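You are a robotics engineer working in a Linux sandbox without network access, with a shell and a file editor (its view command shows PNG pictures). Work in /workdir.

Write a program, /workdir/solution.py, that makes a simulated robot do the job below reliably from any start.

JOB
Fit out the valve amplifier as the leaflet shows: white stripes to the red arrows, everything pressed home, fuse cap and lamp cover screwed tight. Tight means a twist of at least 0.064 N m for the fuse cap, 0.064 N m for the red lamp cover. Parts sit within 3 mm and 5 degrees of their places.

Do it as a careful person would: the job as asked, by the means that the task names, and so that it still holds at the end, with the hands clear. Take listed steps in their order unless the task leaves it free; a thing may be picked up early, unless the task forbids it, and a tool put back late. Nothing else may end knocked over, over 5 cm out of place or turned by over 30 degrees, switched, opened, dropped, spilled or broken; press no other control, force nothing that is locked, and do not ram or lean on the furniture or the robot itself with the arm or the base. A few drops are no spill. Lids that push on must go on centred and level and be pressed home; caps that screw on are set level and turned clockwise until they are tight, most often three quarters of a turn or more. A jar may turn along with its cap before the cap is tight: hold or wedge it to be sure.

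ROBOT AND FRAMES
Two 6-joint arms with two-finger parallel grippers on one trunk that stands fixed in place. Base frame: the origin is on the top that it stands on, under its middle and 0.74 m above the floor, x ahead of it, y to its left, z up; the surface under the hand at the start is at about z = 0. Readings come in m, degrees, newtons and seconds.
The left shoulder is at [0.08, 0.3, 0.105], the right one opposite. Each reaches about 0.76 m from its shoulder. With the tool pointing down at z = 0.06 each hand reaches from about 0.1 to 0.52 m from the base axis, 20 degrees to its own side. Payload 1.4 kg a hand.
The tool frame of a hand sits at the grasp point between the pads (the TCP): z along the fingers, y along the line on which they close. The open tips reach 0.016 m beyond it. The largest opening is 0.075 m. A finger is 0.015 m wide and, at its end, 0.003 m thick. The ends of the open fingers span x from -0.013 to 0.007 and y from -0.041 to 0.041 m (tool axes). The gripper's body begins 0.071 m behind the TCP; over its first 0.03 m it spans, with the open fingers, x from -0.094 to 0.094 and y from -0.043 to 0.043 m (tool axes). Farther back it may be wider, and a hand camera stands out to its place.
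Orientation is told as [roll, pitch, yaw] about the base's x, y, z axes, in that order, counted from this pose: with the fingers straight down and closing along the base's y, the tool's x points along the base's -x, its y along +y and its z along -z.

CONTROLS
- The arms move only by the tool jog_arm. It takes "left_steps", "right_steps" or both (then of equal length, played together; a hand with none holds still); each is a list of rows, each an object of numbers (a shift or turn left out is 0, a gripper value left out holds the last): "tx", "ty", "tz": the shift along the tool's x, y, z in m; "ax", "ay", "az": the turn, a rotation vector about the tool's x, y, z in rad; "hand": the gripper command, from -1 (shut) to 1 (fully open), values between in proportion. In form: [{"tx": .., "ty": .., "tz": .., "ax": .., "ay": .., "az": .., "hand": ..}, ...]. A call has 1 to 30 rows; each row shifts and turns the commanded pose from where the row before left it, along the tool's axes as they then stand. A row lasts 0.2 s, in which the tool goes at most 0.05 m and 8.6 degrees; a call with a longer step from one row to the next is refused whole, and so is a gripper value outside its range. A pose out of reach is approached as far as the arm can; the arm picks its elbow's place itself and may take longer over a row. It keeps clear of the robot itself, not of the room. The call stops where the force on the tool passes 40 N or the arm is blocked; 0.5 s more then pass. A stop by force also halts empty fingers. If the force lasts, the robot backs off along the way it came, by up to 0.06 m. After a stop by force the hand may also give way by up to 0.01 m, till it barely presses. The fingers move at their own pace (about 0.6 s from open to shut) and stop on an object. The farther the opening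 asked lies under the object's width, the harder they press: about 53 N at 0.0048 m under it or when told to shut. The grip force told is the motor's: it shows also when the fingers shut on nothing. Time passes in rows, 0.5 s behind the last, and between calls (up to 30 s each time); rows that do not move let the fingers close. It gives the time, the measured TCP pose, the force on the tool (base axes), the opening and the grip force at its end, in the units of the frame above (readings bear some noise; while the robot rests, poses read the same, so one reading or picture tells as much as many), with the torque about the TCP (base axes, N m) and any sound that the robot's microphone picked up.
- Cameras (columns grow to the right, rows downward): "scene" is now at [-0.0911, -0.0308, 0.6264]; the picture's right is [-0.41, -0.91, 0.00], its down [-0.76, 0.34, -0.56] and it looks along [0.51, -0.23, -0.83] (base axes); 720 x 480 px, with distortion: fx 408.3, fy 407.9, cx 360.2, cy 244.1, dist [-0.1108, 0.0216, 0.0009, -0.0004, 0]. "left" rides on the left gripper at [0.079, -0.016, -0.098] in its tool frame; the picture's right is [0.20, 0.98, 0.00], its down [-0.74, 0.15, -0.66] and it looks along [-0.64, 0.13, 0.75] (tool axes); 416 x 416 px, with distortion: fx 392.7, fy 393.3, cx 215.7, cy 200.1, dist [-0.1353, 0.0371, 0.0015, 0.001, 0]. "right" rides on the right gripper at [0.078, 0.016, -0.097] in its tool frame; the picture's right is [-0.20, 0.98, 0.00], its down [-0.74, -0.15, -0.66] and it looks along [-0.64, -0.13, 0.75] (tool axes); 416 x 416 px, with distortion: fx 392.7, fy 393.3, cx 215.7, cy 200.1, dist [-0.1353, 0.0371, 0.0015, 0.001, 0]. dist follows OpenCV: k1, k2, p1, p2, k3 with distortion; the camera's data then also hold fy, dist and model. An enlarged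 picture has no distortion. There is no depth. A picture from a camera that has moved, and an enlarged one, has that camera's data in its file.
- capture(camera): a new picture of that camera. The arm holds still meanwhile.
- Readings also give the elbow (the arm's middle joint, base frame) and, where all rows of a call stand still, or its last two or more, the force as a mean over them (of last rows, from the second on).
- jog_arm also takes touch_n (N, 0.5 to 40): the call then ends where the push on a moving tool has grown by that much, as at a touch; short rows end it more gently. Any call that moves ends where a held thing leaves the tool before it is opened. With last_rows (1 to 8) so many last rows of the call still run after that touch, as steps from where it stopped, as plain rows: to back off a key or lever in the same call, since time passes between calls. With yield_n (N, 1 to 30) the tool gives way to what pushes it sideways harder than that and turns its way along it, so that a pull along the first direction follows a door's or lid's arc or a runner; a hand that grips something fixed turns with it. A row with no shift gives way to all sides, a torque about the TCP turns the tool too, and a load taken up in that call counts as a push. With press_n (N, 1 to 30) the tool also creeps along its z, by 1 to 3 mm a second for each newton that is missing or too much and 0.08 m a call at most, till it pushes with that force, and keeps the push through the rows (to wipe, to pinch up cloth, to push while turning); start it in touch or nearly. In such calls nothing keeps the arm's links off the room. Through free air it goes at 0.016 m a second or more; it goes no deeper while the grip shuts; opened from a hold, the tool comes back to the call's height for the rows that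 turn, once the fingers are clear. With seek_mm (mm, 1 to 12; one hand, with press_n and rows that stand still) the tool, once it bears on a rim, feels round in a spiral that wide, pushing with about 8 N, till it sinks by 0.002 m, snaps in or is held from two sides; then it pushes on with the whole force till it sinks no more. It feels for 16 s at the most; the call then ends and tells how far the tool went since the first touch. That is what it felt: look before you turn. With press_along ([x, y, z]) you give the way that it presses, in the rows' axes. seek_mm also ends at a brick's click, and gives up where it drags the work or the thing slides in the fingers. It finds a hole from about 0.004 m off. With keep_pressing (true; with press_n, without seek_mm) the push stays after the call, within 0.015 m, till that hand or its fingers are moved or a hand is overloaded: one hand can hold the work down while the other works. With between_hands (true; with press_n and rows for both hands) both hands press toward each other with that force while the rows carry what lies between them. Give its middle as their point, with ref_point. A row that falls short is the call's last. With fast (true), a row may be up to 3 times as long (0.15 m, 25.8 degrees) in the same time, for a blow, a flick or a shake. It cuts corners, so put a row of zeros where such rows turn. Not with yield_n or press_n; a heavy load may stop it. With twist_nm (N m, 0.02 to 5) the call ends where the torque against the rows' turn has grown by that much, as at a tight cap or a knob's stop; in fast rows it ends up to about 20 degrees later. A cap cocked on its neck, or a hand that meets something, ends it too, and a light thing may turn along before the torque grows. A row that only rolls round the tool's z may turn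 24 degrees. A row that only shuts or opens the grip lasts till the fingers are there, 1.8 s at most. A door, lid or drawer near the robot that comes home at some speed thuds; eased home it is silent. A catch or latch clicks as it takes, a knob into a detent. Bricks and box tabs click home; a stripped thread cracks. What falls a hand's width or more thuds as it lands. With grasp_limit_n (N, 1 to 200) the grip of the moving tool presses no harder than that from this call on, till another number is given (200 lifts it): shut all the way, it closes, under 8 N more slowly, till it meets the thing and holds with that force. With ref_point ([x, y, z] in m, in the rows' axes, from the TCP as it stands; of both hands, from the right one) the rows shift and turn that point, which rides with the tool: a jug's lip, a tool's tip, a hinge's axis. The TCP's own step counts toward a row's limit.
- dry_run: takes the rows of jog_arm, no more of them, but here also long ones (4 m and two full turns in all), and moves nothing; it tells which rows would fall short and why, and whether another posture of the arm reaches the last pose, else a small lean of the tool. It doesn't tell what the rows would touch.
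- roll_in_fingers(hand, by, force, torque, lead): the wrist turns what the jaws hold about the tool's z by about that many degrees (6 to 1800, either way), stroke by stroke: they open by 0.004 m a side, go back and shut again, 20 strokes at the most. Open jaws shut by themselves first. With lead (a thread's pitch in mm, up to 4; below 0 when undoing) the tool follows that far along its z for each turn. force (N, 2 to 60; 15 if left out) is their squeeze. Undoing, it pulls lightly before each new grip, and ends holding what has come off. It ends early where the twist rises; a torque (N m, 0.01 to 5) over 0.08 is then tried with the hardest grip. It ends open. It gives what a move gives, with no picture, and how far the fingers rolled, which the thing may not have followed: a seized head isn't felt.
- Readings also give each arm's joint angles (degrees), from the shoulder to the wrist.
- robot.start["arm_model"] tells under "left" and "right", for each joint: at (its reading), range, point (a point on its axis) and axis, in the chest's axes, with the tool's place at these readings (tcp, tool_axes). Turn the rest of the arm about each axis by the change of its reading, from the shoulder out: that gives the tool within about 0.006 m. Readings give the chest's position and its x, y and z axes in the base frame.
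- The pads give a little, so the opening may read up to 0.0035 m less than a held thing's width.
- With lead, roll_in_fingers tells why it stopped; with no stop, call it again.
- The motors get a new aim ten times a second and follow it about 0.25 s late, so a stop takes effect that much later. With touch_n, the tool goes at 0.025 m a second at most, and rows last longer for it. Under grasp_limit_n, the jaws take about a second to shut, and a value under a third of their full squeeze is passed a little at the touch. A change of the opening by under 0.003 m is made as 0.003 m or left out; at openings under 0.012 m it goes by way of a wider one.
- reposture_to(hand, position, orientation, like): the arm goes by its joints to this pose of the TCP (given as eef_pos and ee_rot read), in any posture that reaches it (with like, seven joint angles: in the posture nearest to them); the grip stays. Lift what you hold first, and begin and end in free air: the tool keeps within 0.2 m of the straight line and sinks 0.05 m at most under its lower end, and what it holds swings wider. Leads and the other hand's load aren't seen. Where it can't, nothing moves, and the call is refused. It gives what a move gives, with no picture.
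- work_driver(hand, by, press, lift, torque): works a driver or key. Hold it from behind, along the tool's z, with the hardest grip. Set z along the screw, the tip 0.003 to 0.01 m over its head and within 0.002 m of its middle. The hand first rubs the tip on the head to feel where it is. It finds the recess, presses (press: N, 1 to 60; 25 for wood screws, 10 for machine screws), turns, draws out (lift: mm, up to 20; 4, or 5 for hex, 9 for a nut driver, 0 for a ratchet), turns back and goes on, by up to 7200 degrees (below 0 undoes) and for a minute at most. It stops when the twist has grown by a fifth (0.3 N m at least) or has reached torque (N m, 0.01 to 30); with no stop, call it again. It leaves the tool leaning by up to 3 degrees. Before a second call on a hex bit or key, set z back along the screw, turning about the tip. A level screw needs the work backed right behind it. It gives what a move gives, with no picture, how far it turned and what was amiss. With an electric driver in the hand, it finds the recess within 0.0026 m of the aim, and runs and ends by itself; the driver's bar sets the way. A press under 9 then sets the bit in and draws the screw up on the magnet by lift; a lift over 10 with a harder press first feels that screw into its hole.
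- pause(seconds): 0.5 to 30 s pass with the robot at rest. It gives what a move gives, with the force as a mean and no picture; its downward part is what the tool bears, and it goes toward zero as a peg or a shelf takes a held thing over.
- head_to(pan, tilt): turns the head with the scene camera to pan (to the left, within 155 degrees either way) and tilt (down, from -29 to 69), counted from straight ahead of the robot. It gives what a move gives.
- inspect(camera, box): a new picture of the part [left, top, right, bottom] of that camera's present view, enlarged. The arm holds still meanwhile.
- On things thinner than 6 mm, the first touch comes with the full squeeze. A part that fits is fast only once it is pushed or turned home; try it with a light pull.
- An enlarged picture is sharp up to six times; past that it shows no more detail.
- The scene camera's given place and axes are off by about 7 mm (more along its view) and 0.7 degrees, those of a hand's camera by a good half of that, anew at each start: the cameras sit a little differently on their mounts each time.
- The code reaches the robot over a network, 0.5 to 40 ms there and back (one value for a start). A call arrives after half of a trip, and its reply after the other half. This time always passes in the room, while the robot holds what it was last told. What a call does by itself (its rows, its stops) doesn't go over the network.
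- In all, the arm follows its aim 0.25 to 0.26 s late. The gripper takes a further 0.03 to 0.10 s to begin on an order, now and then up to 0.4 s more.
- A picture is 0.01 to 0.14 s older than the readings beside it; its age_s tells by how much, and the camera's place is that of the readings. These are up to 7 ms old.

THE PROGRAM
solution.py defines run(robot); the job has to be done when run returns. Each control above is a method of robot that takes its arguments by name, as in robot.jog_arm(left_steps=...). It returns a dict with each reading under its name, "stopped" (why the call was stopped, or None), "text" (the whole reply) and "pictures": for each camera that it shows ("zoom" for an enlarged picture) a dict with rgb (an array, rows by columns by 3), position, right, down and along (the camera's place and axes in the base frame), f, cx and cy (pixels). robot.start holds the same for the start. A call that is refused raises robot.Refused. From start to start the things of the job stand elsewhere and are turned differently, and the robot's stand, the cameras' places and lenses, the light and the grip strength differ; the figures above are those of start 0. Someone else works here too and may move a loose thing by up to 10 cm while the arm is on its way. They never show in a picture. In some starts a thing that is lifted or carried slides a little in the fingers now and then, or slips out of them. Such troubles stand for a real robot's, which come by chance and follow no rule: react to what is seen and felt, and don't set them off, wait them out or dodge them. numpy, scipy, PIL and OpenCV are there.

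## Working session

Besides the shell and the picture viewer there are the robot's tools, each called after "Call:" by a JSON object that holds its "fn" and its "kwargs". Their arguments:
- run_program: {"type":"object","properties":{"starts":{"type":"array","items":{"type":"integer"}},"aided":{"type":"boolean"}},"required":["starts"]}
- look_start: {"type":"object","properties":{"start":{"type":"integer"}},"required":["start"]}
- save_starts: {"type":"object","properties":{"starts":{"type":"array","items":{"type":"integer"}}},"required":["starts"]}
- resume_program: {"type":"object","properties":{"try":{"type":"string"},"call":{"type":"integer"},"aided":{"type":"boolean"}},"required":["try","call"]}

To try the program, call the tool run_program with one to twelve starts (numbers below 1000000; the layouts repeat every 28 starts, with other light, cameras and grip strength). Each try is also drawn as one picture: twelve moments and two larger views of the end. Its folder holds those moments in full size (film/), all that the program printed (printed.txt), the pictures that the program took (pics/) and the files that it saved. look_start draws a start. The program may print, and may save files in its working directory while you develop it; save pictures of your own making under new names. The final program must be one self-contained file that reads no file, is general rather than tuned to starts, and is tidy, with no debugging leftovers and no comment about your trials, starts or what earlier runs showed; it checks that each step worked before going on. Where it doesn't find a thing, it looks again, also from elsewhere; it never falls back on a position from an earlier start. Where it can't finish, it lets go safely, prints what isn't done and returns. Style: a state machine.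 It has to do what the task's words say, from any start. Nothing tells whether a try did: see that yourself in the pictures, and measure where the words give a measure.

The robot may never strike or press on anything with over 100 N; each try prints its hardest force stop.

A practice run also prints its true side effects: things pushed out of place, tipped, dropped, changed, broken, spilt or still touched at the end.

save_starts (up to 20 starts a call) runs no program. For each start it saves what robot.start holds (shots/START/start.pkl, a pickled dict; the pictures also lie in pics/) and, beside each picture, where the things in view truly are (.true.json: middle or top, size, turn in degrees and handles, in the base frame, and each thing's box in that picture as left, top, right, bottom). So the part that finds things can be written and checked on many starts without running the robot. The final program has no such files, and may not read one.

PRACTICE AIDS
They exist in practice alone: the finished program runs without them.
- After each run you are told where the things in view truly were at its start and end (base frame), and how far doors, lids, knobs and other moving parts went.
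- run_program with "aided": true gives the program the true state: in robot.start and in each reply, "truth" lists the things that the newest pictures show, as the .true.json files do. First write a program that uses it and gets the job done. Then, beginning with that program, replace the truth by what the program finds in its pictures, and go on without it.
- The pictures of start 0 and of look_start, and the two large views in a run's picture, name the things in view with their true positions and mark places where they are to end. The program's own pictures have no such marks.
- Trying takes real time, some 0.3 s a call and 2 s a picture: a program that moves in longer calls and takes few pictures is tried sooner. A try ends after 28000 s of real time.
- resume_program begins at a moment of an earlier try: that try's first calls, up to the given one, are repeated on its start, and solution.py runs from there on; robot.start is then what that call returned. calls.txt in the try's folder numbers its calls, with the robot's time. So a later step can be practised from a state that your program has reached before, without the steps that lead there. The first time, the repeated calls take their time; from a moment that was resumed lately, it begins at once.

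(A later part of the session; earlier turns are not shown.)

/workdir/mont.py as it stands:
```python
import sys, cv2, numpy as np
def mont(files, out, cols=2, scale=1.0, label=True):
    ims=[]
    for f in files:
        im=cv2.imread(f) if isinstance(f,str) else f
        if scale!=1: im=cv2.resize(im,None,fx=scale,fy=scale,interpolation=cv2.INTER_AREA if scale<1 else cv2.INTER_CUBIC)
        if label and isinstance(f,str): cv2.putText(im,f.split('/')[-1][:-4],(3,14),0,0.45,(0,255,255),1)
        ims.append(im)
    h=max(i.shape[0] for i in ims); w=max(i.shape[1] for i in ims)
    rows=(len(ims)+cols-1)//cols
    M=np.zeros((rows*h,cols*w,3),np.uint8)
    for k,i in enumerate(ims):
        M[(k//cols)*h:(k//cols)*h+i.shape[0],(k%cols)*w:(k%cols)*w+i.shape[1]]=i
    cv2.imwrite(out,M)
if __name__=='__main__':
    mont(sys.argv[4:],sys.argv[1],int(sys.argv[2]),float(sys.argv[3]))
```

```bash
cd /workdir; cat src/70_plan.py
```

```text
# ----------------------------------------------------------------------------
# Planning how a part gets to its seat, by way of rests where it is gripped anew
# ----------------------------------------------------------------------------

PARK = np.array([0, -45, 100, 20, 90, 0]) * DEG
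SPINS = 24
SPIN_STEP = 2 * np.pi / SPINS
LEANS = np.array([0] + [sign * lean for lean in (8, 16, 24, 32, 40, 45, 50, 55, 60, 68, 79, 90, 105, 120) for sign in (1, -1)]) * DEG
FINGER_ROOM, LEAST_GAP, LEAST_MARGIN, HOVER = 0.005, 0.003, 3 * DEG, 0.035
HOPELESS = 20.0
DECK_RESTS = [(-0.066, -0.045), (0.03, 0.155), (0.0, -0.168)]


@functools.cache
def grasps_of(kind):
    """The ways to hold a part: for each the side, the opening and the tool's pose in the part's frame.

    The fingers close across the axis. With no lean they point down along it; the hand's camera is on the x side.
    """
    bite = float(np.clip(kind.radius - 0.006, 0.002, 0.006))
    heights, solids, grasps = np.linspace(0, kind.length, 100), Part(kind, pose()).solids(), []
    for height, lean in itertools.product(np.array(kind.holds) * MM, LEANS):
        tool = pose(axis_turn(1, lean) @ np.diag([1, -1, -1]), (0, 0, height)) @ pose(place=(0, 0, bite - TIP_Z))
        x, _, z = apply(inverse(tool), heights[:, None] * UP).T
        radius = kind.radius_at(heights[(z < TIP_Z) & (z > -0.04) & (x < FINGER_EDGE_X) & (x > finger_back(z))]).max()
        for side in SIDES:
            palm = hand_spheres(side, 0)
            palm = palm[palm[:, 2] < -0.06]
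            if radius < kind.radius_at(height) + 0.0012 and gaps(solids, apply(tool, palm[:, :3]), palm[:, 3], floor=False) > 0.006:
                grasps.append((side, 2 * (kind.radius + FINGER_ROOM), tool))
    return grasps


def margins(calibration, side, joints):
    return joint_margin(joints - calibration.joint_errors(side, np.zeros(6)))


def empty_hand(side, opening, solids):
    """A router for the open hand while the other arm is parked."""
    return Router(side, solids + arm_solids(other_side(side), PARK), hand_spheres(side, opening))


def room_for(calibration, router, tools):
    """The gap round the arm at tool poses; -1 where it does not reach."""
    joints = joints_for(router.side, tools)
    good = margins(calibration, router.side, joints) > LEAST_MARGIN / 2
    room = np.full(good.shape, -1.0)
    room[good] = router.gaps(joints[good])
    return room


def way_off(calibration, router, tool, length):
    """The shift by which the tool best gets clear from a pose, and the least gap on that way."""
    back, inward = -tool[:3, 2], unit((arm_root(router.side) - tool[:3, 3]) * (1, 1, 0))
    ways = length * unit(np.array([back, back + 0.5 * UP, back + 2 * UP, UP, UP + 0.5 * inward, back + UP + inward, back + 0.5 * inward]))
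    shares = np.array([0.15, 0.4, 0.7, 1.0])
    room = room_for(calibration, router, shifted(tool, ways[:, None] * shares[:, None]))
    best = np.argmax(np.minimum(room, 0.002 + 0.01 * shares).sum(1) + 3 * np.minimum(room.min(1), 0.003) - 0.0002 * np.arange(len(ways)))
    return ways[best], room[best].min()


def way_from(calibration, bench, part, side, opening, tool):
    """The same for the open hand, so far that it is well clear of the part."""
    router, hand = empty_hand(side, opening, bench.obstacles([part]) + part.solids()), hand_spheres(side, opening)
    for length in (HOVER, 0.05, 0.065, 0.08):
        way, room = way_off(calibration, router, tool, length)
        if room < -0.5 or gaps(part.solids(), apply(shifted(tool, way), hand[:, :3]), hand[:, 3], floor=False) > 0.009:
            break
    return way, room


@dataclass(eq=False)
class Rest:
    """A pose in which a part may be, but for its spin, and how far it has to be lifted from there."""

    frame: np.ndarray
    lift: float = 0.02
    cost: float = 0.0
    hole: bool = False
    present: bool = False


@dataclass
class Pick:
    """How a part is taken: the open hand comes to the tool pose from that pose shifted by the way."""

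    cost: float
    side: str
    opening: float
    tool: np.ndarray
    way: np.ndarray


def rest_of(part):
    """The rest in which a part is, and its spin there."""
    if part.stands:
        return Rest(part.frame, 0.02 + 0.012 * (part.in_rack or part.kind is FUSE)), 0
    frame = along_axis(part.frame[:3, 2], part.frame[:3, 3])
    return Rest(frame), round(heading((inverse(frame) @ part.frame)[:3, 0]) / SPIN_STEP)


def free_rests(bench, part, solids):
    """Places where a part can be put down: lying on the mat, standing on something flat, or in the rack."""
    kind, spots = part.kind, level_grid((0.1, 0.56), (-0.8, 0.7), 0.0, 0.025).reshape(-1, 3)
    spots = spots[on_mat(bench.chassis, spots, 0.08)]
    room = np.min([gaps(solids, spots[:, None] + height * UP, 0.0, floor=False) for height in (0.003, 0.03)], 0)
    reach = np.min([abs(np.linalg.norm(spots - arm_root(side) * (1, 1, 0), axis=1) - 0.3) for side in SIDES], 0)
    merit, rests = np.where((room > min(kind.length / 2 + 0.012, FAR - 0.001)) & (reach < 0.2), room - 0.1 * reach, -np.inf), []
    for _ in range(14):
        spot = spots[np.argmax(merit)]
        if np.isinf(merit.max()):
            break
        merit[np.linalg.norm(spots - spot, axis=1) < 0.08] = -np.inf
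        feet, axes = bench.laid(kind, np.tile(spot, (12, 1)), heading(circle(12)))
        rests += [Rest(along_axis(axis, foot), cost=0.2) for foot, axis in zip(feet, axes)]
        if kind.radius > 0.004 and not kind.stripe:
            rests.append(Rest(pose(place=spot), cost=0.1))
    if kind.stripe:
        raised = [Rest(bench.rack @ flat_pose(*hole, 0, RACK_FOOT), 0.032, 0.3, hole=True) for hole in RACK_HOLES]
    else:
        raised = [Rest(bench.chassis @ flat_pose(*place, 0, DECK_Z), cost=0.3) for place in DECK_RESTS if 0.006 < kind.radius < 0.012]
    for rest in raised:
        if part.in_rack and np.linalg.norm(rest.frame[:3, 3] - part.frame[:3, 3]) < 0.015:
            rest.present, rest.cost = True, -0.3
    clear = gaps(solids, np.reshape([rest.frame[:3, 3] + 0.04 * UP for rest in raised], (-1, 1, 3)), kind.radius, floor=False) > 0.004
    return rests + list(itertools.compress(raised, clear))


def crowding(gap):
    return 0.8 * np.clip(1.3 - gap / 0.01, 0, 1) ** 2 + 0.15 * np.clip(1 - gap / 0.03, 0, 1)


class Reaches:
    """All the ways in which an arm can hold a part at some rests; the fields are arrays of equal length."""

    def __init__(self, calibration, solids, rests, grasps, slant=0.15):
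        frames, lifts = np.reshape([rest.frame for rest in rests], (-1, 4, 4)), np.array([rest.lift for rest in rests])
        holds = spun(np.arange(SPINS) * SPIN_STEP)[:, None] @ np.array([tool for _, _, tool in grasps])
        upward = np.einsum("ri,sgij->rsgj", frames[:, 2, :3], holds[..., :3, 1:3])
        level = (upward[..., 1] < -0.45) & (abs(upward[..., 0]) < slant)
        rows = []
        for side, opening in sorted({grasp[:2] for grasp in grasps}):
            rest, spin, grasp = np.nonzero(level & [grasp[:2] == (side, opening) for grasp in grasps])
            tools = frames[rest] @ holds[spin, grasp]
            joints, above = (joints_for(side, shifted(tools, share * lifts[rest, None] * UP)) for share in (0, 1))
            margin = np.minimum(margins(calibration, side, joints), margins(calibration, side, above))
            good, router = np.flatnonzero(margin > LEAST_MARGIN), empty_hand(side, opening, solids)
            for batch in np.array_split(good, 1 + len(good) // 400):
                gap = router.gaps(joints[batch])
                cost = crowding(gap) + 0.2 * np.clip(1 - margin[batch] / (15 * DEG), 0, 1) + 0.25 * (1 + tools[batch, 2, 2])
                cost += abs(tools[batch, 2, 1])
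                rows.append(np.column_stack([rest[batch], spin[batch], grasp[batch], cost, joints[batch]])[gap > LEAST_GAP])
        table = np.concatenate(rows)
        self.rest, self.spin, self.grasp = table[:, :3].T.astype(int)
        self.cost, self.joints = table[:, 3], table[:, 4:]

    def least(self, rows, count, values):
        """For each row and spin, the least of these ways' costs added to a table's values at the opposite spin."""
        best = np.full((count, SPINS), np.inf)
        np.minimum.at(best, rows, self.cost[:, None] + np.take_along_axis(values, (self.spin[:, None] - np.arange(SPINS)) % SPINS, 1))
        return best


def detour(posture, joints):
    """The cost of getting from where the arm is; it makes a new plan keep to the last one."""
    return 0.3 * np.tanh(sweep(posture, joints) / 8)


class TightSpot:
    """The search for some hold on a part that is too far away or too close to other things for the plain ones.

    A hold is given by the tool's three angles, the height on the part, how far the fingertips pass
    its axis, where across the pads that lies, and how much the way in is steeper than the tool.
    """

    def __init__(self, calibration, solids, part, side, posture):
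        self.calibration, self.part, self.side, self.posture = calibration, part, side, posture
        kind, self.router = part.kind, empty_hand(side, 0.0, solids)
        self.low = np.array([-75 * DEG, -60 * DEG, -np.pi, 0.018 if kind.stripe else 0.003, 0.0015, -0.01, 0.0])
        self.high = np.array([75 * DEG, 60 * DEG, np.pi, kind.length - 0.004, 0.008, 0.004, 1.5])
        heights = np.union1d(kind.heights, np.linspace(0, kind.length, 9))[:, None, None]
        self.skin = apply(part.frame, (heights * UP + kind.radius_at(heights) * circle(12)).reshape(-1, 3))
        self.shut = hand_spheres(side, 0.0)
        self.parting = hand_spheres(side, 1.0) - self.shut

    def holds(self, values):
        """Tool poses, openings and ways in."""
        pitch, slant, roll, height, bite, across, steeper = np.clip(values, self.low, self.high).T
        turn = axis_turn(2, heading(self.part.middle - arm_root(self.side))) @ axis_turn(1, pitch) @ axis_turn(0, slant)
        pad = np.column_stack([np.maximum(across, finger_back(TIP_Z - bite) + 0.003), 0 * bite, TIP_Z - bite])
        tools = pose(turn @ axis_turn(2, roll) @ TOOL_DOWN, self.part.point(height)) @ pose(place=-pad)
        x, y, z = np.moveaxis(apply(inverse(tools), self.skin), -1, 0)
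        between = (z < TIP_Z + 0.006) & (x < FINGER_EDGE_X + 0.006) & (x > finger_back(z) - 0.006)
        half = np.maximum(np.where(between, abs(y), 0).max(1), self.part.kind.radius_at(height))
        return tools, 2 * (half + 0.0035), HOVER * unit(steeper[:, None] * UP - tools[:, :3, 2])

    def rate(self, values):
        """How good holds are, and their least gaps."""
        tools, openings, ways = self.holds(values)
        skew = np.arcsin(np.minimum(abs(tools[:, :3, 1] @ self.part.frame[:3, 2]), 1))
        path = joints_for(self.side, shifted(tools, np.array([0, 0.5, 1])[:, None, None] * ways))
        good = (margins(self.calibration, self.side, path).min(0) > LEAST_MARGIN) & (openings < FULL_OPENING)
        good &= (skew < 25 * DEG) | (self.part.kind.length < 0.03)
        palm, room = self.shut[self.shut[:, 2] < -0.06], np.full(len(values), -1.0)
        if good.any():
            self.router.on_tool = self.shut + self.parting * openings[good, None, None]
            room[good] = np.min([self.router.gaps(joints[good]) for joints in path]
                                + [gaps(self.part.solids(), apply(tools[good], palm[:, :3]), palm[:, 3], floor=False)], 0)
        merit = np.minimum(room, 0.007) + 0.8 * np.clip(values[:, 4], 0, 0.005) - 0.007 * np.minimum(skew, 100 * DEG - skew)
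        return merit - 0.01 * np.nan_to_num(detour(self.posture, path[2])) - 0.002 * abs(tools[:, 2, 1]), room

    def best(self):
        values = np.random.default_rng(0).uniform(self.low, self.high, (6000, len(self.low)))
        merits, found = self.rate(values)[0], []
        spread = (self.high - self.low) * (0.06, 0.06, 0.025, 0.15, 0.2, 0.2, 0.2)
        while len(found) < 5 and merits.max() > -0.5:
            seed = values[np.argmax(merits)]
            merits[np.linalg.norm(values[:, :3] - seed[:3], axis=1) < 0.5] = -1
            found.append(seed + climb(lambda offsets, _: self.rate(seed + offsets)[0], spread, 8, 64))
        if not found:
            return None
        merits, room = self.rate(np.array(found))
        best = np.argmax(merits)
        tool, opening, way = (entry[best] for entry in self.holds(np.array(found)))
        return Pick(HOPELESS / 2 - 100 * merits[best], self.side, opening, tool, way) if room[best] > 0.0005 else None


class Plan:
    """What it costs to bring a part to one of some seats, from each rest and each grasp, at each spin of its stripe.

    Rests keep clear of the later solids, which are those of the parts still to be seated.
    """

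    def __init__(self, calibration, bench, part, seats, later):
        self.calibration, self.bench, self.part, self.seats, self.later = calibration, bench, part, seats, later
        kind, solids = part.kind, bench.obstacles([part]) + later
        self.grasps = grasps_of(kind)
        self.rests = free_rests(bench, part, solids)
        between = Reaches(calibration, solids, self.rests, self.grasps)
        self.to_seat = np.full((len(self.grasps), SPINS), np.inf)
        ways = self.seat_ways(self.grasps)
        np.minimum.at(self.to_seat, (ways.grasp, ways.spin), ways.cost)
        if not kind.stripe:
            self.to_seat[:] = self.to_seat.min(1, keepdims=True)
        self.by_rest = np.full(self.to_seat.shape, np.inf)
        for _ in range(4):
            onward = between.least(between.rest, len(self.rests), np.minimum(self.to_seat, self.by_rest)[between.grasp])
            self.from_rest = np.minimum(onward, HOPELESS) + np.array([1 + rest.cost for rest in self.rests])[:, None]
            self.by_rest = between.least(between.grasp, len(self.grasps), self.from_rest[between.rest])

    def seat_ways(self, grasps):
        kind = self.part.kind
        rests = [Rest(seat.frame(self.bench.chassis), seat.rim - seat.level + seat.view) for seat in self.seats]
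        ways = Reaches(self.calibration, self.bench.obstacles([self.part]), rests, grasps)
        lean = np.array([np.arctan2(-tool[0, 2], -tool[2, 2]) for _, _, tool in grasps])[ways.grasp]
        ways.cost += (1.5 if kind.length > 0.05 else 4.0) * (abs(lean - 12 * DEG) / (45 * DEG)) ** 2
        if kind.stripe:
            turn = abs(wrap(ways.spin * SPIN_STEP))
            ways.cost += np.where((turn < 50 * DEG) & (lean > -20 * DEG), 0.3 * turn, np.inf)
        if kind in (CAP, COVER):
            ways.cost += 0.4 * np.maximum(10 - np.bincount(ways.grasp)[ways.grasp], 0)
        return ways

    def pick(self, may_seat, postures):
        """How the part is best taken from where it is, or None; the postures are those that the arms have now."""
        rest, spin = rest_of(self.part)
        solids = self.bench.obstacles([self.part])
        ways = Reaches(self.calibration, solids, [rest], self.grasps, 0.3)
        onward = np.minimum(self.to_seat, self.by_rest) if may_seat else self.by_rest
        now = np.array([postures[side] for side, _, _ in self.grasps])[ways.grasp]
        costs = ways.cost + onward[ways.grasp, (ways.spin - spin) % SPINS] + detour(now, ways.joints)
        for index in np.argsort(costs)[:min(25, np.isfinite(costs).sum())]:
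            side, opening, _ = self.grasps[ways.grasp[index]]
            tool = tool_pose(side, ways.joints[index])
            way, room = way_from(self.calibration, self.bench, self.part, side, opening, tool)
            if room > 0.002:
                return Pick(costs[index], side, opening, tool, way)
        picks = [TightSpot(self.calibration, solids, self.part, side, postures[side]).best() for side in SIDES]
        return min(filter(None, picks), key=lambda pick: pick.cost, default=None)

    def puts(self, side, opening, grip, may_seat):
        """The seats and rests for a part that is held so, best first, each with the part's pose there."""
        spin = heading(inverse(grip)[:3, 1]) + np.pi / 2
        whole, choices = round(spin / SPIN_STEP), []
        if may_seat:
            turn = whole * SPIN_STEP if self.part.kind.stripe else spin
            ways = self.seat_ways([(side, opening, spun(-turn) @ inverse(grip))])
            costs = np.where((ways.spin == whole % SPINS) | (not self.part.kind.stripe), ways.cost, np.inf)
            choices += [(cost, self.seats[rest], self.seats[rest].frame(self.bench.chassis) @ spun(at * SPIN_STEP - turn))
                        for cost, rest, at in zip(costs, ways.rest, ways.spin)]
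        solids = self.bench.obstacles([self.part])
        ways = Reaches(self.calibration, solids + self.later, self.rests, [(side, opening, spun(-spin) @ inverse(grip))], 0.5)
        costs = ways.cost + self.from_rest[ways.rest, (ways.spin - whole) % SPINS]
        choices += [(cost, self.rests[rest], self.rests[rest].frame @ spun(at * SPIN_STEP - spin))
                    for cost, rest, at in zip(costs, ways.rest, ways.spin)]
        router = empty_hand(side, opening, solids)
        for cost, place, frame in sorted((choice for choice in choices if np.isfinite(choice[0])), key=lambda choice: choice[0]):
            lift = place.lift if isinstance(place, Rest) else place.rim - place.level + place.view
            column = shifted(frame @ inverse(grip), np.linspace(0, lift, 5)[:, None] * UP)
            if room_for(self.calibration, router, column).min() > 0.001:
                yield place, frame
```

```bash
cd /workdir; cat src/80_eyes.py dev/data.py dev/symb.py; cat /tmp/w/unseen.py
```

```text
# ----------------------------------------------------------------------------
# Moving the arms about, and looking
# ----------------------------------------------------------------------------

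class Arms:
    """Moves one arm at a time among all that is known, with the other one parked."""

    def __init__(self, rig, bench):
        self.rig, self.bench = rig, bench
        self.side, self.held, self.grip = "right", None, None
        self.unexplored = [box(bench.chassis, (-0.2, -0.6, -0.1), (0.5, 0.6, 0.11))]

    def router(self, side, opening):
        on_tool, other = hand_spheres(side, opening), other_side(side)
        if self.held and side == self.side:
            spheres = self.held.spheres()
            on_tool = np.vstack([on_tool, np.column_stack([apply(self.grip, spheres[:, :3]), spheres[:, 3]])])
        return Router(side, self.bench.obstacles([self.held]) + self.unexplored + arm_solids(other, self.rig.joints(other)), on_tool)

    def move(self, side, goal, opening=None):
        router = self.router(side, min(self.rig.width(side), opening or FULL_OPENING))
        self.rig.jog(side, router.rows(router.route(self.rig.joints(side), goal)), opening, fast=True)

    def park(self, side):
        if sweep(self.rig.joints(side), PARK) > 1:
            self.move(side, PARK)

    def travel(self, side, goal, opening=None):
        self.park(other_side(side))
        self.side = side
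        self.move(side, goal, opening)

    def postures(self):
        return {side: self.rig.joints(side) for side in SIDES}

    def follow(self):
        """Brings the held part's pose up to date; returns the tool's."""
        tool = self.rig.tool(self.side)
        self.held.frame = tool @ self.grip
        return tool

    def views(self, side, point, distances):
        """Postures in which the hand's camera looks at a point from clear air, and its poses there."""
        swing, slope, roll, distance = (grid.ravel() for grid in np.meshgrid(
            heading(circle(18)), np.array([5, 20, 35, 48]) * DEG, heading(circle(18)), distances))
        turns = axis_turn(2, swing) @ axis_turn(1, slope) @ axis_turn(2, roll) @ TOOL_DOWN
        cameras = pose(turns, point + distance[:, None] * (0.12 * turns[..., 1] - turns[..., 2]))
        joints = joints_for(side, cameras @ inverse(self.rig.calibration.mount(side)))
        good = np.flatnonzero(joint_margin(joints) > 6 * DEG)
        good = good[empty_hand(side, FULL_OPENING, self.bench.obstacles() + self.unexplored).gaps(joints[good]) > 0.025]
        return joints[good], cameras[good]


class Eyes:
    """Keeps the bench and the calibration up to date from pictures."""

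    def __init__(self, rig, bench, arms):
        self.rig, self.bench, self.arms = rig, bench, arms
        self.gains = {camera: np.ones(3) for camera in rig.lenses}
        self.unseen = np.zeros((0, 3))

    def screens(self, camera, without=(), fixtures=None):
        rig, solids = self.rig, list(self.bench.fixtures() if fixtures is None else fixtures)
        solids += [solid for part in self.bench.parts if part.sure and part not in without for solid in part.solids()]
        solids += [solid for side in SIDES if side != camera for solid in arm_solids(side, rig.joints(side))]
        fingers = [corners for side in SIDES for corners in finger_corners(rig.tool(side), rig.width(side))]
        return Screens([solid.corners() for solid in solids] + fingers)

    def sight(self, picture, without=(), fixtures=None):
        screens = self.screens(picture.camera, without, fixtures)
        gains = white_balance(picture, self.bench.chassis, screens)
        if gains is not None:
            self.gains[picture.camera] = gains
        return Sight(picture, self.gains[picture.camera], screens)

    def register(self, picture, reach):
        """Takes in the marks of the chassis that a picture shows; returns how many."""
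        return self.rig.calibration.take_in(picture, self.screens(picture.camera), reach)

    # Calibrating

    def calibrate(self):
        rig, bench = self.rig, self.bench
        rig.turn_head(bench.chassis[:3, 3])
        corners = apply(bench.chassis, [(x, y, DECK_Z) for x in (-0.09, 0.09) for y in (-0.17, 0.17)])
        if not self.register(rig.look_closely("scene", corners), 0.025):
            raise Trouble("the chassis does not show clearly")
        for side in SIDES:
            bench.move_chassis(rig.calibration.chassis)
            self.calibrate_arm(side)
        rig.calibration.fix_chassis()
        bench.move_chassis(rig.calibration.chassis)

    def calibrate_arm(self, side):
        """Looks at the chassis in postures that differ as much as they can."""
        rig, used, pictures, good = self.rig, [], [], 0
        for y in (0.1, -0.1, 0.05, -0.05, 0.0, 0.1, -0.1, 0.05, -0.05):
            joints, cameras = self.arms.views(side, apply(self.bench.chassis, (0, y + 0.03 * SIDES[side], DECK_Z)), (0.22, 0.28, 0.36))
            if len(joints) and good < 5:
                novelty = np.min([np.minimum(abs(joints - before)[:, 3:], 50 * DEG).sum(1) for before in used], 0) if used else 0
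                best = np.argmin(8 * cameras[:, 2, 3] + 4 * cameras[:, 2, 2] + sweep(joints, rig.joints(side)) / 10 - novelty / (30 * DEG))
                used.append(joints[best])
                self.arms.travel(side, joints[best], FULL_OPENING)
                pictures.append(rig.look(side))
                good += self.register(pictures[-1], 0.025) > 0
        self.arms.park(side)
        rig.calibration.take_in_fingertips(pictures + [rig.look(side)], rig.width(side))
        if good < 2:
            raise Trouble(f"the {side} hand's camera does not find the chassis")

    # Finding parts

    def survey(self):
        """Goes over the whole mat with the head's camera."""
        rig, bench, wide, tiles = self.rig, self.bench, [], []
        for y in np.arange(-0.39, 0.6, 0.225):
            wide.append(rig.turn_head(apply(bench.chassis, (0, y, 0))))
            for x in (-0.23, 0, 0.24):
                tile = rig.look_closely("scene", apply(bench.chassis, [(x + u, y + v, 0.02) for u in (-0.12, 0.12) for v in (-0.113, 0.113)]), 0.05)
                if tile:
                    self.register(tile, 0.012)
                    tiles.append(tile)
        rig.calibration.head_moved()
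        for picture in wide + tiles:
            rig.calibration.locate(picture)
        sights = [self.sight(picture, fixtures=bench.fixtures()[:-4]) for picture in wide + tiles]
        bench.rack = fit_outline(sights, bench.rack, board_outline(RACK_HALF, RACK_TOP), "wood")
        bench.tray = fit_outline(sights, bench.tray, board_outline(TRAY_HALF, TRAY_TOP), "wood")
        bench.leaflet = fit_outline(sights, bench.leaflet, leaflet_outline, "pale")
        sights, screens = sights[len(wide):], self.screens("scene")
        for sight in sights:
            sight.screens = screens
        bench.rack = max((fit_rack(sight, bench.rack, 0.008) for sight in sights), key=lambda fit: fit[1])[0]
        self.arms.unexplored, self.unseen = [], bench.ground_cells()
        self.take_stock(sights)

    def take_stock(self, sights):
        """Adds the parts that show to the bench, in the place of doubtful ones, and strikes off the ground that was seen."""
        bench = self.bench
        bench.parts = [part for part in bench.parts if part.sure or not any(sight.sees(part.middle) for sight in sights)]
        fuse = find_fuse(sights, bench) if bench.missing(FUSE) else None
        bench.parts += [fuse] if fuse else []
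        for part in find_parts(sights, bench, [kind for kind in KINDS if kind is not FUSE or bench.missing(FUSE)]):
            if not any(overlap(part, other) or overlap(other, part) for other in bench.parts):
                bench.parts.append(part)
        ranked = sorted(bench.parts, key=lambda part: -part.quality - part.fitted)
        bench.parts = [part for kind in KINDS for part in [part for part in ranked if part.kind is kind][:kind.count]]
        for sight in sights:
            pixels = sight.picture.project(self.unseen)
            bare = (sight.share(pixels, COLOURS.index("ground")) > 0.6) | (sight.picture.camera != "scene")
            self.unseen = self.unseen[~(bare & sight.picture.holds(pixels, 25) & sight.sees(self.unseen))]

    def search(self):
        """Looks with a hand's camera at the likeliest ground not yet seen; returns whether there was any."""
        rig, bench = self.rig, self.bench
        sure = [solid for part in bench.parts if part.sure for solid in part.solids()]
        while len(self.unseen):
            weights = bench.chance_of_parts(self.unseen) * (gaps(sure, self.unseen[:, None], 0.006, floor=False) > 0)
            for part in bench.parts:
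                weights += (not part.sure) * 5 * (np.linalg.norm(self.unseen - part.middle, axis=1) < 0.025)
            apart = np.linalg.norm(self.unseen[:, None] - self.unseen, axis=-1)
            centre = np.argmax((apart < 0.07) @ weights)
            if weights[apart[centre] < 0.07].sum() < 2:
                break
            target, near, choices = self.unseen[centre], apart[centre] < 0.16, []
            screens = Screens([solid.corners() for solid in bench.fixtures() + sure])
            for side in SIDES:
                joints, cameras = self.arms.views(side, target, (0.24, 0.32))
                effort = sweep(joints, rig.joints(side)) / 60 + 0.1 * (side != self.arms.side)
                for index in np.argsort(effort + cameras[:, 2, 2])[:120:2]:
                    pixels = rig.lenses[side].project(self.unseen[near], cameras[index])
                    shows = rig.lenses[side].holds(pixels, 30) & (pixels[:, 1] < 280) & ~screens.hide(cameras[index, :3, 3], self.unseen[near])
                    choices.append((weights[near] @ shows * np.exp(-effort[index]), side, joints[index]))
            gain, side, joints = max(choices, key=lambda choice: choice[0], default=(0, None, None))
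            if gain > 1:
                self.arms.travel(side, joints, FULL_OPENING)
                picture = rig.look(side)
                self.register(picture, 0.008)
                self.take_stock([self.sight(picture)])
                self.unseen = self.unseen[np.linalg.norm(self.unseen - target, axis=1) > 0.02]
                return True
            self.unseen = self.unseen[apart[centre] > 0.04]
        return False

    # Looking at one part

    def check(self, picture, part):
        """Fits a resting part to a picture; one that is not there any more is looked for nearby or else given up."""
        bench = self.bench
        self.register(picture, 0.008)
        sight = self.sight(picture, [part])
        if part.in_rack:
            bench.rack = fit_rack(sight, bench.rack, 0.008)[0]
        part.quality = refit(sight, bench, part)
        if not part.sure:
            bench.parts.remove(part)
            self.take_stock([sight])
            raise Trouble(f"no {part.kind.name} shows where it was expected")

    def examine(self, part):
        """Looks at a part from where its end shows."""
        rig, choices = self.rig, []
        ends = part.point(np.array([-0.002, part.kind.length + 0.002]))
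        screens = Screens([solid.corners() for solid in self.bench.obstacles([part])])
        for side in SIDES:
            joints, cameras = self.arms.views(side, part.middle, (0.2, 0.27))
            facing = unit(cameras[:, :3, 3] - part.middle) @ part.frame[:3, 2]
            costs = sweep(joints, rig.joints(side)) / 15 + (side != self.arms.side) + 6 * abs(abs(facing) - 0.65)
            for index in np.argsort(costs)[:40]:
                hidden = screens.hide(cameras[index, :3, 3], np.vstack([part.corners(), ends[int(facing[index] > 0)] + 0.011 * circle(32)]))
                choices.append((costs[index] + 8 * hidden.mean(), side, joints[index]))
        if not choices:
            raise Trouble(f"there is no good view of the {part.kind.name}")
        _, side, joints = sorted(choices, key=lambda choice: choice[0])[min(5 * part.setbacks, len(choices) - 1)]
        self.arms.travel(side, joints, FULL_OPENING)
        self.check(rig.look(side), part)

    def look_in_hand(self, slide, target=None):
        """Measures how the part sits between the fingers; returns the sight, which also takes in the target."""
        arms, rig, part = self.arms, self.rig, self.arms.held
        arms.follow()
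        picture = rig.look(arms.side)
        if target is not None:
            self.register(picture, 0.006)
        tool = arms.follow()
        if part.kind.length < 0.05:
            picture = rig.look_closely(arms.side, np.vstack([part.corners()] + ([] if target is None else [target])), 0.012) or picture
        sight = self.sight(picture, [part])
        self.in_hand = fit_held([sight], part, tool, slide)
        self.stripe_shows = bool(part.kind.stripe) and find_stripe(sight, part)
        arms.grip = inverse(tool) @ part.frame
        sight.screens = self.screens(arms.side, fixtures=self.bench.fixtures()[:10])
        return sight
import sys,glob,pickle,time,warnings; sys.path.insert(0,'/workdir/dev'); sys.path.insert(0,'/workdir'); warnings.simplefilter('ignore')
from sol import *
from mont import mont
np.set_printoptions(precision=1,suppress=True,linewidth=200)
def thaw(d):
    p=Picture.__new__(Picture); p.__dict__.update(d); p.rgb=cv2.imdecode(d['rgb'],1); return p
def load(i,pics=True):
    f=[f for n in (14,15,16,17) for f in glob.glob(f'/workdir/runs/0{n}_start{i}/rec.pkl')][-1]
    D=pickle.load(open(f,'rb')); T={}
    for r in D['rec']:
        if pics: r['p']=thaw(r['pic'])
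        for t in r['truth']:
            if 'centre' in t and not any(u['name']==t['name'] and np.linalg.norm(np.subtract(u['centre'],t['centre']))<.01 for u in T.values()): T[len(T)]=t
    D['truth']=list(T.values()); D['chassis']=D['rec'][-1]['chassis']; D['start']=pickle.load(open(f'/workdir/shots/{i}/start.pkl','rb'))
    return D
def true_chassis(D):
    t=[t for t in D['truth'] if t['name']=='amplifier chassis']
    if t: return flat_pose(*t[0]['centre'][:2],(t[0]['yaw']+90)*DEG)@pose(place=(-.0045,.002,0))
    return flat_pose(.3405,-.278,0)
def truths(D):
    G=D['chassis']@inverse(true_chassis(D)); out=[]
    for t in D['truth']:
        t=dict(t); t['c']=apply(G,t['centre']); t['y']=t.get('yaw',0)*DEG+heading(G[:3,0]); out.append(t)
    return out
def draw(im,p,pts,col=(0,255,0),closed=True,k=1):
    px=p.project(pts)
    if px.min()>-3000: cv2.polylines(im,[np.round((px*k+(k-1)/2)*16).astype(np.int32)],closed,col,1,cv2.LINE_AA,4)
def bgr(p,k=1): return cv2.resize(p.rgb[...,::-1].copy(),None,fx=k,fy=k,interpolation=cv2.INTER_CUBIC)
def bodies_for(r,bench,cam,fx=True):
    b=[s.corners() for s in bench.fixtures()] if fx else [s.corners() for s in bench.fixtures()[:10]]
    for S in SIDES:
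        if S!=cam: b+=[s.corners() for s in arm_solids(S,r['joints'][S])]
        b+=finger_corners(tool_pose(S,r['joints'][S]),r['width'][S])
    return b
def recalibrate(D,tiles=True):
    C=Calibration(D['start']); C.nominal_mount=D['mount']; C.state=D['state'].copy(); C.covariance=D['cov'].copy()
    R=[r for r in D['rec'] if r['p'].camera=='scene']
    if tiles:
        for r in R:
            if r['tag']=='wide': C.head_moved()
            elif r['tag']=='tile': r['n']=C.take_in(r['p'],.012)
    C.head_moved()
    for r in R: C.locate(r['p'])
    D['chassis']=C.chassis; return C
def scene_setup(i,tiles=True):
    D=load(i); R=[r for r in D['rec'][1:] if r['p'].camera=='scene']; recalibrate(D,tiles); B=Bench(D['chassis']); S=[]; g=np.ones(3)
    for r in R:
        sc=Screens(bodies_for(r,B,'scene',False)); h=white_balance(r['p'],B.chassis,sc); g=g if h is None else h; r['g']=h; S.append(Sight(r['p'],g,sc))
    B.rack=fit_outline(S,B.rack,board_outline(RACK_HALF,RACK_TOP),'wood'); B.tray=fit_outline(S,B.tray,board_outline(TRAY_HALF,TRAY_TOP),'wood'); B.leaflet=fit_outline(S,B.leaflet,leaflet_outline,'pale')
    for s,r in zip(S,R): s.screens=Screens(bodies_for(r,B,'scene'))
    return D,B,[s for s,r in zip(S,R) if r['tag']=='tile'],[s for s,r in zip(S,R) if r['tag']=='wide']
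from data import *
KIND={k.name:k for k in KINDS}; LAY=pickle.load(open('/workdir/dev/layouts.pkl','rb'))
def bench_of(i):
    d=LAY[i]; B=Bench(d['chassis']); B.rack,B.tray,B.leaflet=d['rack'],d['tray'],d['leaflet']; B.parts=[Part(KIND[n],resting_frame(f[:3,3],f[:3,2]),stripe_seen=True) for n,f in d['parts']]
    return B,Calibration(pickle.load(open(f'/workdir/shots/{i}/start.pkl','rb')))
def future(B,seats): return [s for seat in seats if not seat.done for s in Part(seat.kind,seat.frame(B.chassis)).solids()]
PO={s:PARK for s in SIDES}
def leg(B,C,p,seat,seats,may):
    pl=Plan(C,B,p,[seat],future(B,seats)); pk=pl.pick(may,PO)
    if not pk or pk.cost>HOPELESS: return ('NOPICK' if not pk else 'NOPLAN(seat %.1f)'%pl.to_seat.min())+str(apply(inverse(B.chassis),p.middle)[:2]*100),None
    grip=inverse(pk.tool)@p.frame; ch=next(pl.puts(pk.side,pk.opening,grip,may),None)
    if not ch: return 'NOPUT',None
    where,p.frame=ch; T=inverse(grip); lean=np.arctan2(-(spun(-heading(T[:3,1])-np.pi/2)@T)[0,2],-T[2,2])/DEG
    return '%s%s%.0f%s '%('!'*int(pk.cost>7),pk.side[0],lean,'S' if isinstance(where,Seat) else 'o' if where.present else 'h' if where.hole else 's' if p.stands else 'l'),where
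def exposed(B,C,p,seats):
    step=min(s.step for s in seats if s.kind is p.kind)
    before=[x for s in seats if not s.done and s.step<=step and not(s.kind is p.kind and sum(q.kind is p.kind and not q.done for q in seats)==1) for x in Part(s.kind,s.frame(B.chassis)).solids()]
    if gaps(before,p.middle+[[0,0,.05]],.09,floor=False)>.05: return False
    return Reaches(C,B.obstacles([p])+before,[rest_of(p)[0]],grasps_of(p.kind),.3).cost.min(initial=9)>1.1
if __name__=='__main__':
  for i in map(int,sys.argv[1:]):
    B,C=bench_of(i); seats=leaflet_seats(); t0=time.time(); o=[]; legs=0
    for p in B.parts:
        if exposed(B,C,p,seats):
            t,w=leg(B,C,p,[s for s in seats if s.kind is p.kind][0],seats,False); legs+=1; o.append('*'+p.kind.name[:4]+':'+t.strip())
    for seat in seats:
        parts=[p for p in B.parts if p.kind is seat.kind and not p.fitted]
        if not parts: o.append('-'); continue
        picks=[Plan(C,B,p,[seat],future(B,seats)).pick(True,PO) for p in parts]
        k=min(range(len(parts)),key=lambda k:picks[k].cost if picks[k] else 99); p=parts[k]; txt=seat.kind.name.split()[0][:4]+seat.kind.name.split()[1][:2]+':'
        for n in range(6):
            t,where=leg(B,C,p,seat,seats,True); txt+=t; legs+=1
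            if not isinstance(where,Rest): break
        else: txt+='LOOP'
        p.frame=seat.frame(B.chassis); p.fitted=seat.done=True; o.append(txt.strip())
    print(i,'legs',legs,'%.0fs'%(time.time()-t0),'|'.join(o),flush=True)
import sys; sys.path.insert(0,'/workdir/dev')
from data import *
ims=[]
for i in (0,2,5,9,13,17):
    D,B,tiles,wides=scene_setup(i); E=Eyes.__new__(Eyes); E.bench=B; E.unseen=B.ground_cells(); t=time.time()
    B.rack,n=max((fit_rack(s,B.rack,.008) for s in tiles),key=lambda f:f[1]); E.take_stock(tiles)
    print(i,'%.1fs'%(time.time()-t),n,[(k.name,B.missing(k)) for k in KINDS if B.missing(k)],[(p.kind.name[:6],round(p.quality,2)) for p in B.parts if not p.sure or p.kind is FUSE])
    im=np.zeros((420,540,3),np.uint8); P=lambda p:(int((.56-apply(inverse(B.chassis),p)[1])*500),int((.39-apply(inverse(B.chassis),p)[0])*500))
    for c,w in zip(E.unseen,B.chance_of_parts(E.unseen)): cv2.circle(im,P(c),3,(0,0,int(60+195*w)),-1)
    for s in B.fixtures()+[x for p in B.parts for x in p.solids()]: cv2.polylines(im,[cv2.convexHull(np.array([P(c) for c in s.corners()]))],True,(200,200,200))
    for t in truths(D):
        if t['name'] in [k.name for k in KINDS]: cv2.circle(im,P(t['c']),3,(0,255,0),-1)
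    ims.append(im)
mont(ims,'/tmp/a.png',3)
```

```bash
cd /workdir; mkdir -p bak; cp -r src bak/src_0845; sed -i "s/C.take_in(r\['p'\],.012)/C.take_in(r['p'],Screens([]),.012)/" dev/data.py; cat src/*.py > dev/sol.py; rm -f /tmp/a.png; export OMP_NUM_THREADS=1 OPENBLAS_NUM_THREADS=1; time python3 /tmp/w/unseen.py; cat dev/e6.py dev/exp.py
```

```text
0 12.3s 6 [('blue capacitor', np.int64(1)), ('short valve', np.int64(2)), ('red lamp cover', 1), ('cream knob', np.int64(1)), ('valve shield', np.int64(2)), ('white fuse', np.int64(1))] [('white ', np.float64(0.31))]
2 9.0s 7 [('blue capacitor', np.int64(2)), ('valve shield', np.int64(1)), ('white fuse', np.int64(1))] [('blue c', np.float64(0.34)), ('valve ', np.float64(0.24)), ('white ', np.float64(0.23))]
5 6.4s 8 [('short valve', np.int64(1)), ('valve shield', np.int64(1)), ('fuse cap', 1), ('white fuse', np.int64(1))] [('short ', np.float64(0.22)), ('white ', np.float64(0.26))]
9 8.0s 6 [('valve shield', np.int64(1)), ('white fuse', np.int64(1))] [('white ', np.float64(0.26))]
13 7.8s 7 [('cream knob', np.int64(1)), ('valve shield', np.int64(1)), ('tall valve', np.int64(1)), ('white fuse', np.int64(1))] [('valve ', np.float64(0.22)), ('white ', np.float64(0.28))]
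17 7.6s 8 [('blue capacitor', np.int64(1)), ('red lamp cover', np.int64(1)), ('valve shield', np.int64(1)), ('white fuse', np.int64(1))] [('red la', np.float64(0.38)), ('white ', np.float64(0.27))]
import sys; sys.path.insert(0,'/workdir/dev')
from exp import *
def fixtures(ch):
    lean=ch@pose(axis_turn(1,38*DEG),(0.185,0,0))
    return [box(ch,(-.091,-.192,0),(.099,.188,.085)),box(ch,(.04,-.183,0),(.09,-.09,.125)),box(ch,(.04,.13,0),(.092,.185,.106)),
      box(lean,(0,-.187,0),(.01,.187,.35)),box(ch,(-1,-.7,0),(1,-.505,1.5)),box(ch,(.375,-1,0),(.6,1.5,1.5)),box(ch,(-.03,.38,0),(.22,.63,.08)),box(ch,(-.13,.21,0),(.16,.37,.125)),box(ch,(-1,-1,0),(1,1,.06))]+trunk_solids()
PARK=np.array([0,-45,100,20,90,0])*DEG
def move(rig,S,q,solids):
    O='left' if S=='right' else 'right'
    R=Router(S,solids+arm_solids(O,rig.joints(O)),hand_spheres(S,rig.aim[S])); t=time.time()
    route=R.route(rig.joints(S),q); rows=R.rows(route); t1=time.time()-t; c=rig.reply['clock']
    try: r=rig.jog(S,rows,fast=True)
    except Trouble as e: L('TROUBLE',e,route/DEG,rig.joints(S)/DEG); return
    pass; L('move',S,len(route),len(rows),'plan %.2f sim %.1f'%(t1,r['clock']-c),r['stopped'],(rig.joints(S)-q)/DEG,extra(r)[:200])
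def views(rig,S,point,solids):
    az,el,roll,d=[a.ravel() for a in np.meshgrid(np.arange(0,360,20)*DEG,np.array([5,20,35,48])*DEG,np.arange(0,360,15)*DEG,[.22,.28,.36])]
    turn=axis_turn(2,az)@axis_turn(1,el)@axis_turn(2,roll)@TOOL_DOWN
    cams=pose(turn,point-turn[:,:,2]*d[:,None]+turn[:,:,1]*d[:,None]*.12)
    q=joints_for(S,cams@inverse(rig.calibration.mount(S))); ok=joint_margin(q)>6*DEG
    q,cams,d,el=q[ok],cams[ok],d[ok],el[ok]
    ok=Router(S,solids,hand_spheres(S,.075)).gaps(q)>.03
    return q[ok],cams[ok],d[ok],el[ok]
def run(robot):
    rig=Rig(robot); C=rig.calibration; C.place_chassis(*find_chassis(rig.lenses['scene'])); rec=[]
    last={}
    call=rig.call
    def spy(control,**k):
        r=call(control,**k)
        if control in('capture','inspect'): last['t']=r['truth']
        return r
    rig.call=spy
    def keep(tag,p,**k):
        if p is None: return
        q=Picture.__new__(Picture); q.__dict__.update(p.__dict__); q.rgb=cv2.imencode('.png',p.rgb)[1]
        rec.append(dict(tag=tag,pic=q.__dict__,truth=last['t'],joints={s:rig.joints(s) for s in SIDES},read={s:rig.read_joints(s) for s in SIDES},width={s:rig.width(s) for s in SIDES},chassis=C.chassis,**k))
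    for S in SIDES: move(rig,S,PARK,fixtures(C.chassis))
    keep('wide',rig.turn_head(C.chassis[:3,3])); p=rig.look_closely('scene',apply(C.chassis,[[x,y,.055] for x in(-.09,.09) for y in(-.17,.17)])); L('scene',C.take_in(p,.025)); keep('chassis',p)
    sol=fixtures(C.chassis)
    for y in np.arange(-.39,.6,.225):
        keep('wide',rig.turn_head(apply(C.chassis,[0,y,0])))
        for x in (-.23,0,.24):
            cell=apply(C.chassis,[[x+u,y+v,.02] for u in(-.12,.12) for v in(-.1125,.1125)])
            keep('tile',rig.look_closely('scene',cell,.05),cell=cell)
    for S in SIDES:
        done=[]
        for y in (.1,-.1,.05,-.05,0,0):
            q,cams,d,el=views(rig,S,apply(C.chassis,[.06 if len(done)<2 else 0,y,.055]),sol)
            if not len(q): L('no view'); continue
            if len(done)<2: cost=el/DEG/10+d*10+sweep(q,rig.joints(S))/15+(cams[:,0,3]<C.chassis[0,3]+.06)
            else: cost=d*10+el/DEG/30-np.min([np.minimum(abs(q-o)[:,3:],50*DEG).sum(1) for o in done],0)/(30*DEG)+sweep(q,rig.joints(S))/10
            k=np.argmin(cost); done.append(q[k]); move(rig,S,q[k],sol); p=rig.look(S); n=C.take_in(p,.025); L('cal',S,len(q),n,q[k]/DEG,d[k],el[k]/DEG); keep('cal',p,n=n)
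        move(rig,S,PARK,sol)
    pickle.dump(dict(rec=rec,state=C.state,cov=C.covariance,at=C.at,mount=C.nominal_mount),open('rec.pkl','wb'))
import sys,time,pickle,warnings; sys.path.insert(0,'/workdir/dev'); warnings.simplefilter('ignore')
from sol import *
np.set_printoptions(precision=1,suppress=True,linewidth=200)
_f=open('log.txt','w'); _t=time.time()
def L(*a): print('%4.0f'%(time.time()-_t),*a,file=_f,flush=True)
def extra(r): return ' | '.join(l for l in r['text'].split('\n') if not l.startswith(('left_','right_','chest','head','clock','left joints','right joints','truth')))
def tl(p,yaw=0,tilt=0,side=0,roll=0): return pose(axis_turn(2,yaw*DEG)@axis_turn(1,-tilt*DEG)@axis_turn(0,side*DEG)@axis_turn(2,roll*DEG)@TOOL_DOWN,p)
def jgo(rig,S,q1,v=.045,w=8,**k):
    if np.ndim(q1)==2: q1=joints_for(S,q1)
    if joint_margin(q1)<0: L('LIMIT',q1/DEG)
    q0=rig.joints(S); n=1
    while True:
        qs=q0+(q1-q0)*np.linspace(0,1,n+1)[:,None]; T=tool_pose(S,qs); d=step_between(T[:-1],T[1:])
        if np.linalg.norm(d[:,:3],axis=1).max()<v and np.linalg.norm(d[:,3:],axis=1).max()<w*DEG: break
        n+=1
    r=rig.jog(S,qs[1:],**k)
    if r['stopped']: L('STOP',r['stopped'])
    return r
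def up(rig,S):
    q=rig.joints(S); jgo(rig,S,np.r_[q[0],np.array([-30,85,70,90,0])*DEG])
def park(rig,S,a=-25): up(rig,S); jgo(rig,S,np.array([a,-55,100,70,90,0])*DEG)
def calib(rig,S,n=7):
    rng=np.random.default_rng(0); C=rig.calibration; M=C.nominal_mount[S]
    for roll,side,tilt in [(0,0,10),(-45,-25,0),(-90,0,15),(-40,25,5),(40,-25,15),(90,0,0),(45,25,10)][:n]:
        for k in range(2000):
            look=apply(C.chassis,[rng.uniform(-.04,.03),rng.uniform(-.03,.1),.055]); az=heading(look-arm_root(S))/DEG
            T=tl([0,0,0],az,tilt+rng.uniform(0,k/40),side,roll); T[:3,3]=look-T[:3,:3]@(M[:3,3]+M[:3,2]*rng.uniform(.2,.3+k/5000))
            if joint_margin(joints_for(S,T))>4*DEG and T[2,3]>.15 and T[0,3]<C.chassis[0,3]+.08 and np.hypot(*(T[:2,3]-arm_root(S)[:2]))>.14: break
        else: continue
        jgo(rig,S,T); L('cal',S,C.take_in(rig.look(S),.025))
def begin(robot,a=(-25,-25)):
    rig=Rig(robot); C=rig.calibration; C.place_chassis(*find_chassis(rig.lenses['scene']))
    for S,x in zip(SIDES,a): park(rig,S,x)
    rig.turn_head(C.chassis[:3,3]); p=rig.look_closely('scene',apply(C.chassis,[[x,y,.055] for x in(-.09,.09) for y in(-.17,.17)])); L('scene',C.take_in(p,.025))
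    return rig
def truth(r,name,near=None):
    t=[o for o in r['truth'] if o['name']==name]
    if near is not None: t.sort(key=lambda o:np.linalg.norm(np.array(o['centre'])-near))
    return t[0] if t else None
def tr(r,name,near=None):
    o=truth(r,name,near); return o and (o['centre'],o['yaw'],o['tilt'])
_n=[0]
def save(p,name):
    if p is None: return
    _n[0]+=1; cv2.imwrite('m%02d_%s.png'%(_n[0],name),p.rgb[...,::-1])
def st(rig,S,tag,ref=None,r=None):
    T=rig.tool(S); p=T[:3,3]-(0 if ref is None else ref)
    L(tag,'t=%.0f'%rig.reply['clock'],'p',p*1000,'F',rig.force(S),'tq',np.array(rig.reply[S+'_ft_torque'])*1000,'w %.1f g %.0f'%(rig.width(S)*1000,rig.reply[S+'_grasp_force']),extra(r)[:400] if r else '')
def vert(rig,S): return [float(v) for v in rig.tool(S)[:3,:3].T@-UP]
def near(rig,pt,name,cam='scene',border=.05):
    lens=rig.lens(cam); px=lens.project(pt); h=max(border/lens.scale_at(pt),20)
    b=[int(max(px[0]-h,0)),int(max(px[1]-h,0)),int(min(px[0]+h,lens.size[0]-1)),int(min(px[1]+h,lens.size[1]-1))]
    r=rig.robot.inspect(camera=cam,box=b); p=Picture(cam,r['pictures']['zoom']); rig.calibration.locate(p)
    return truth(r,name,pt),p
def spy(rig):
    rec=[]; jog=rig.jog
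    def j(side,*a,**k):
        r=jog(side,*a,**k); q=np.reshape(a[0],(-1,6))[-1]
        if not r['stopped'] and not k: rec.append((side,rig.calibration.read_joints(side,q),rig.read_joints(side),rig.force(side),np.array(r[side+'_ft_torque'])))
        return r
    rig.jog=j; return rec
def sync(rig,S):
    r=rig.call('reposture_to',hand=S,position=rig.reply[S+'_eef_pos'],orientation=rig.reply[S+'_ee_rot'])
    rig.commanded[S]=read_tool(r,S); return r
KQ=np.array([85,85,85,12,12,12.])
def fpush(rig,S,T,point,force,n=2,**k):
    q=joints_for(S,T); loc=apply(inverse(T),point); J=slopes(lambda x: apply(tool_pose(S,x),loc),q)[1]
    q1=q+J.T@(-UP*force)/KQ; q0=rig.calibration.true_joints(S,joints_for(S,rig.commanded[S]))
    return rig.jog(S,np.r_[q0+(q1-q0)*np.linspace(0,1,n+1)[1:,None],[q1,q1]],**k)
real	1m3.338s
user	1m2.367s
sys	0m0.940s
```

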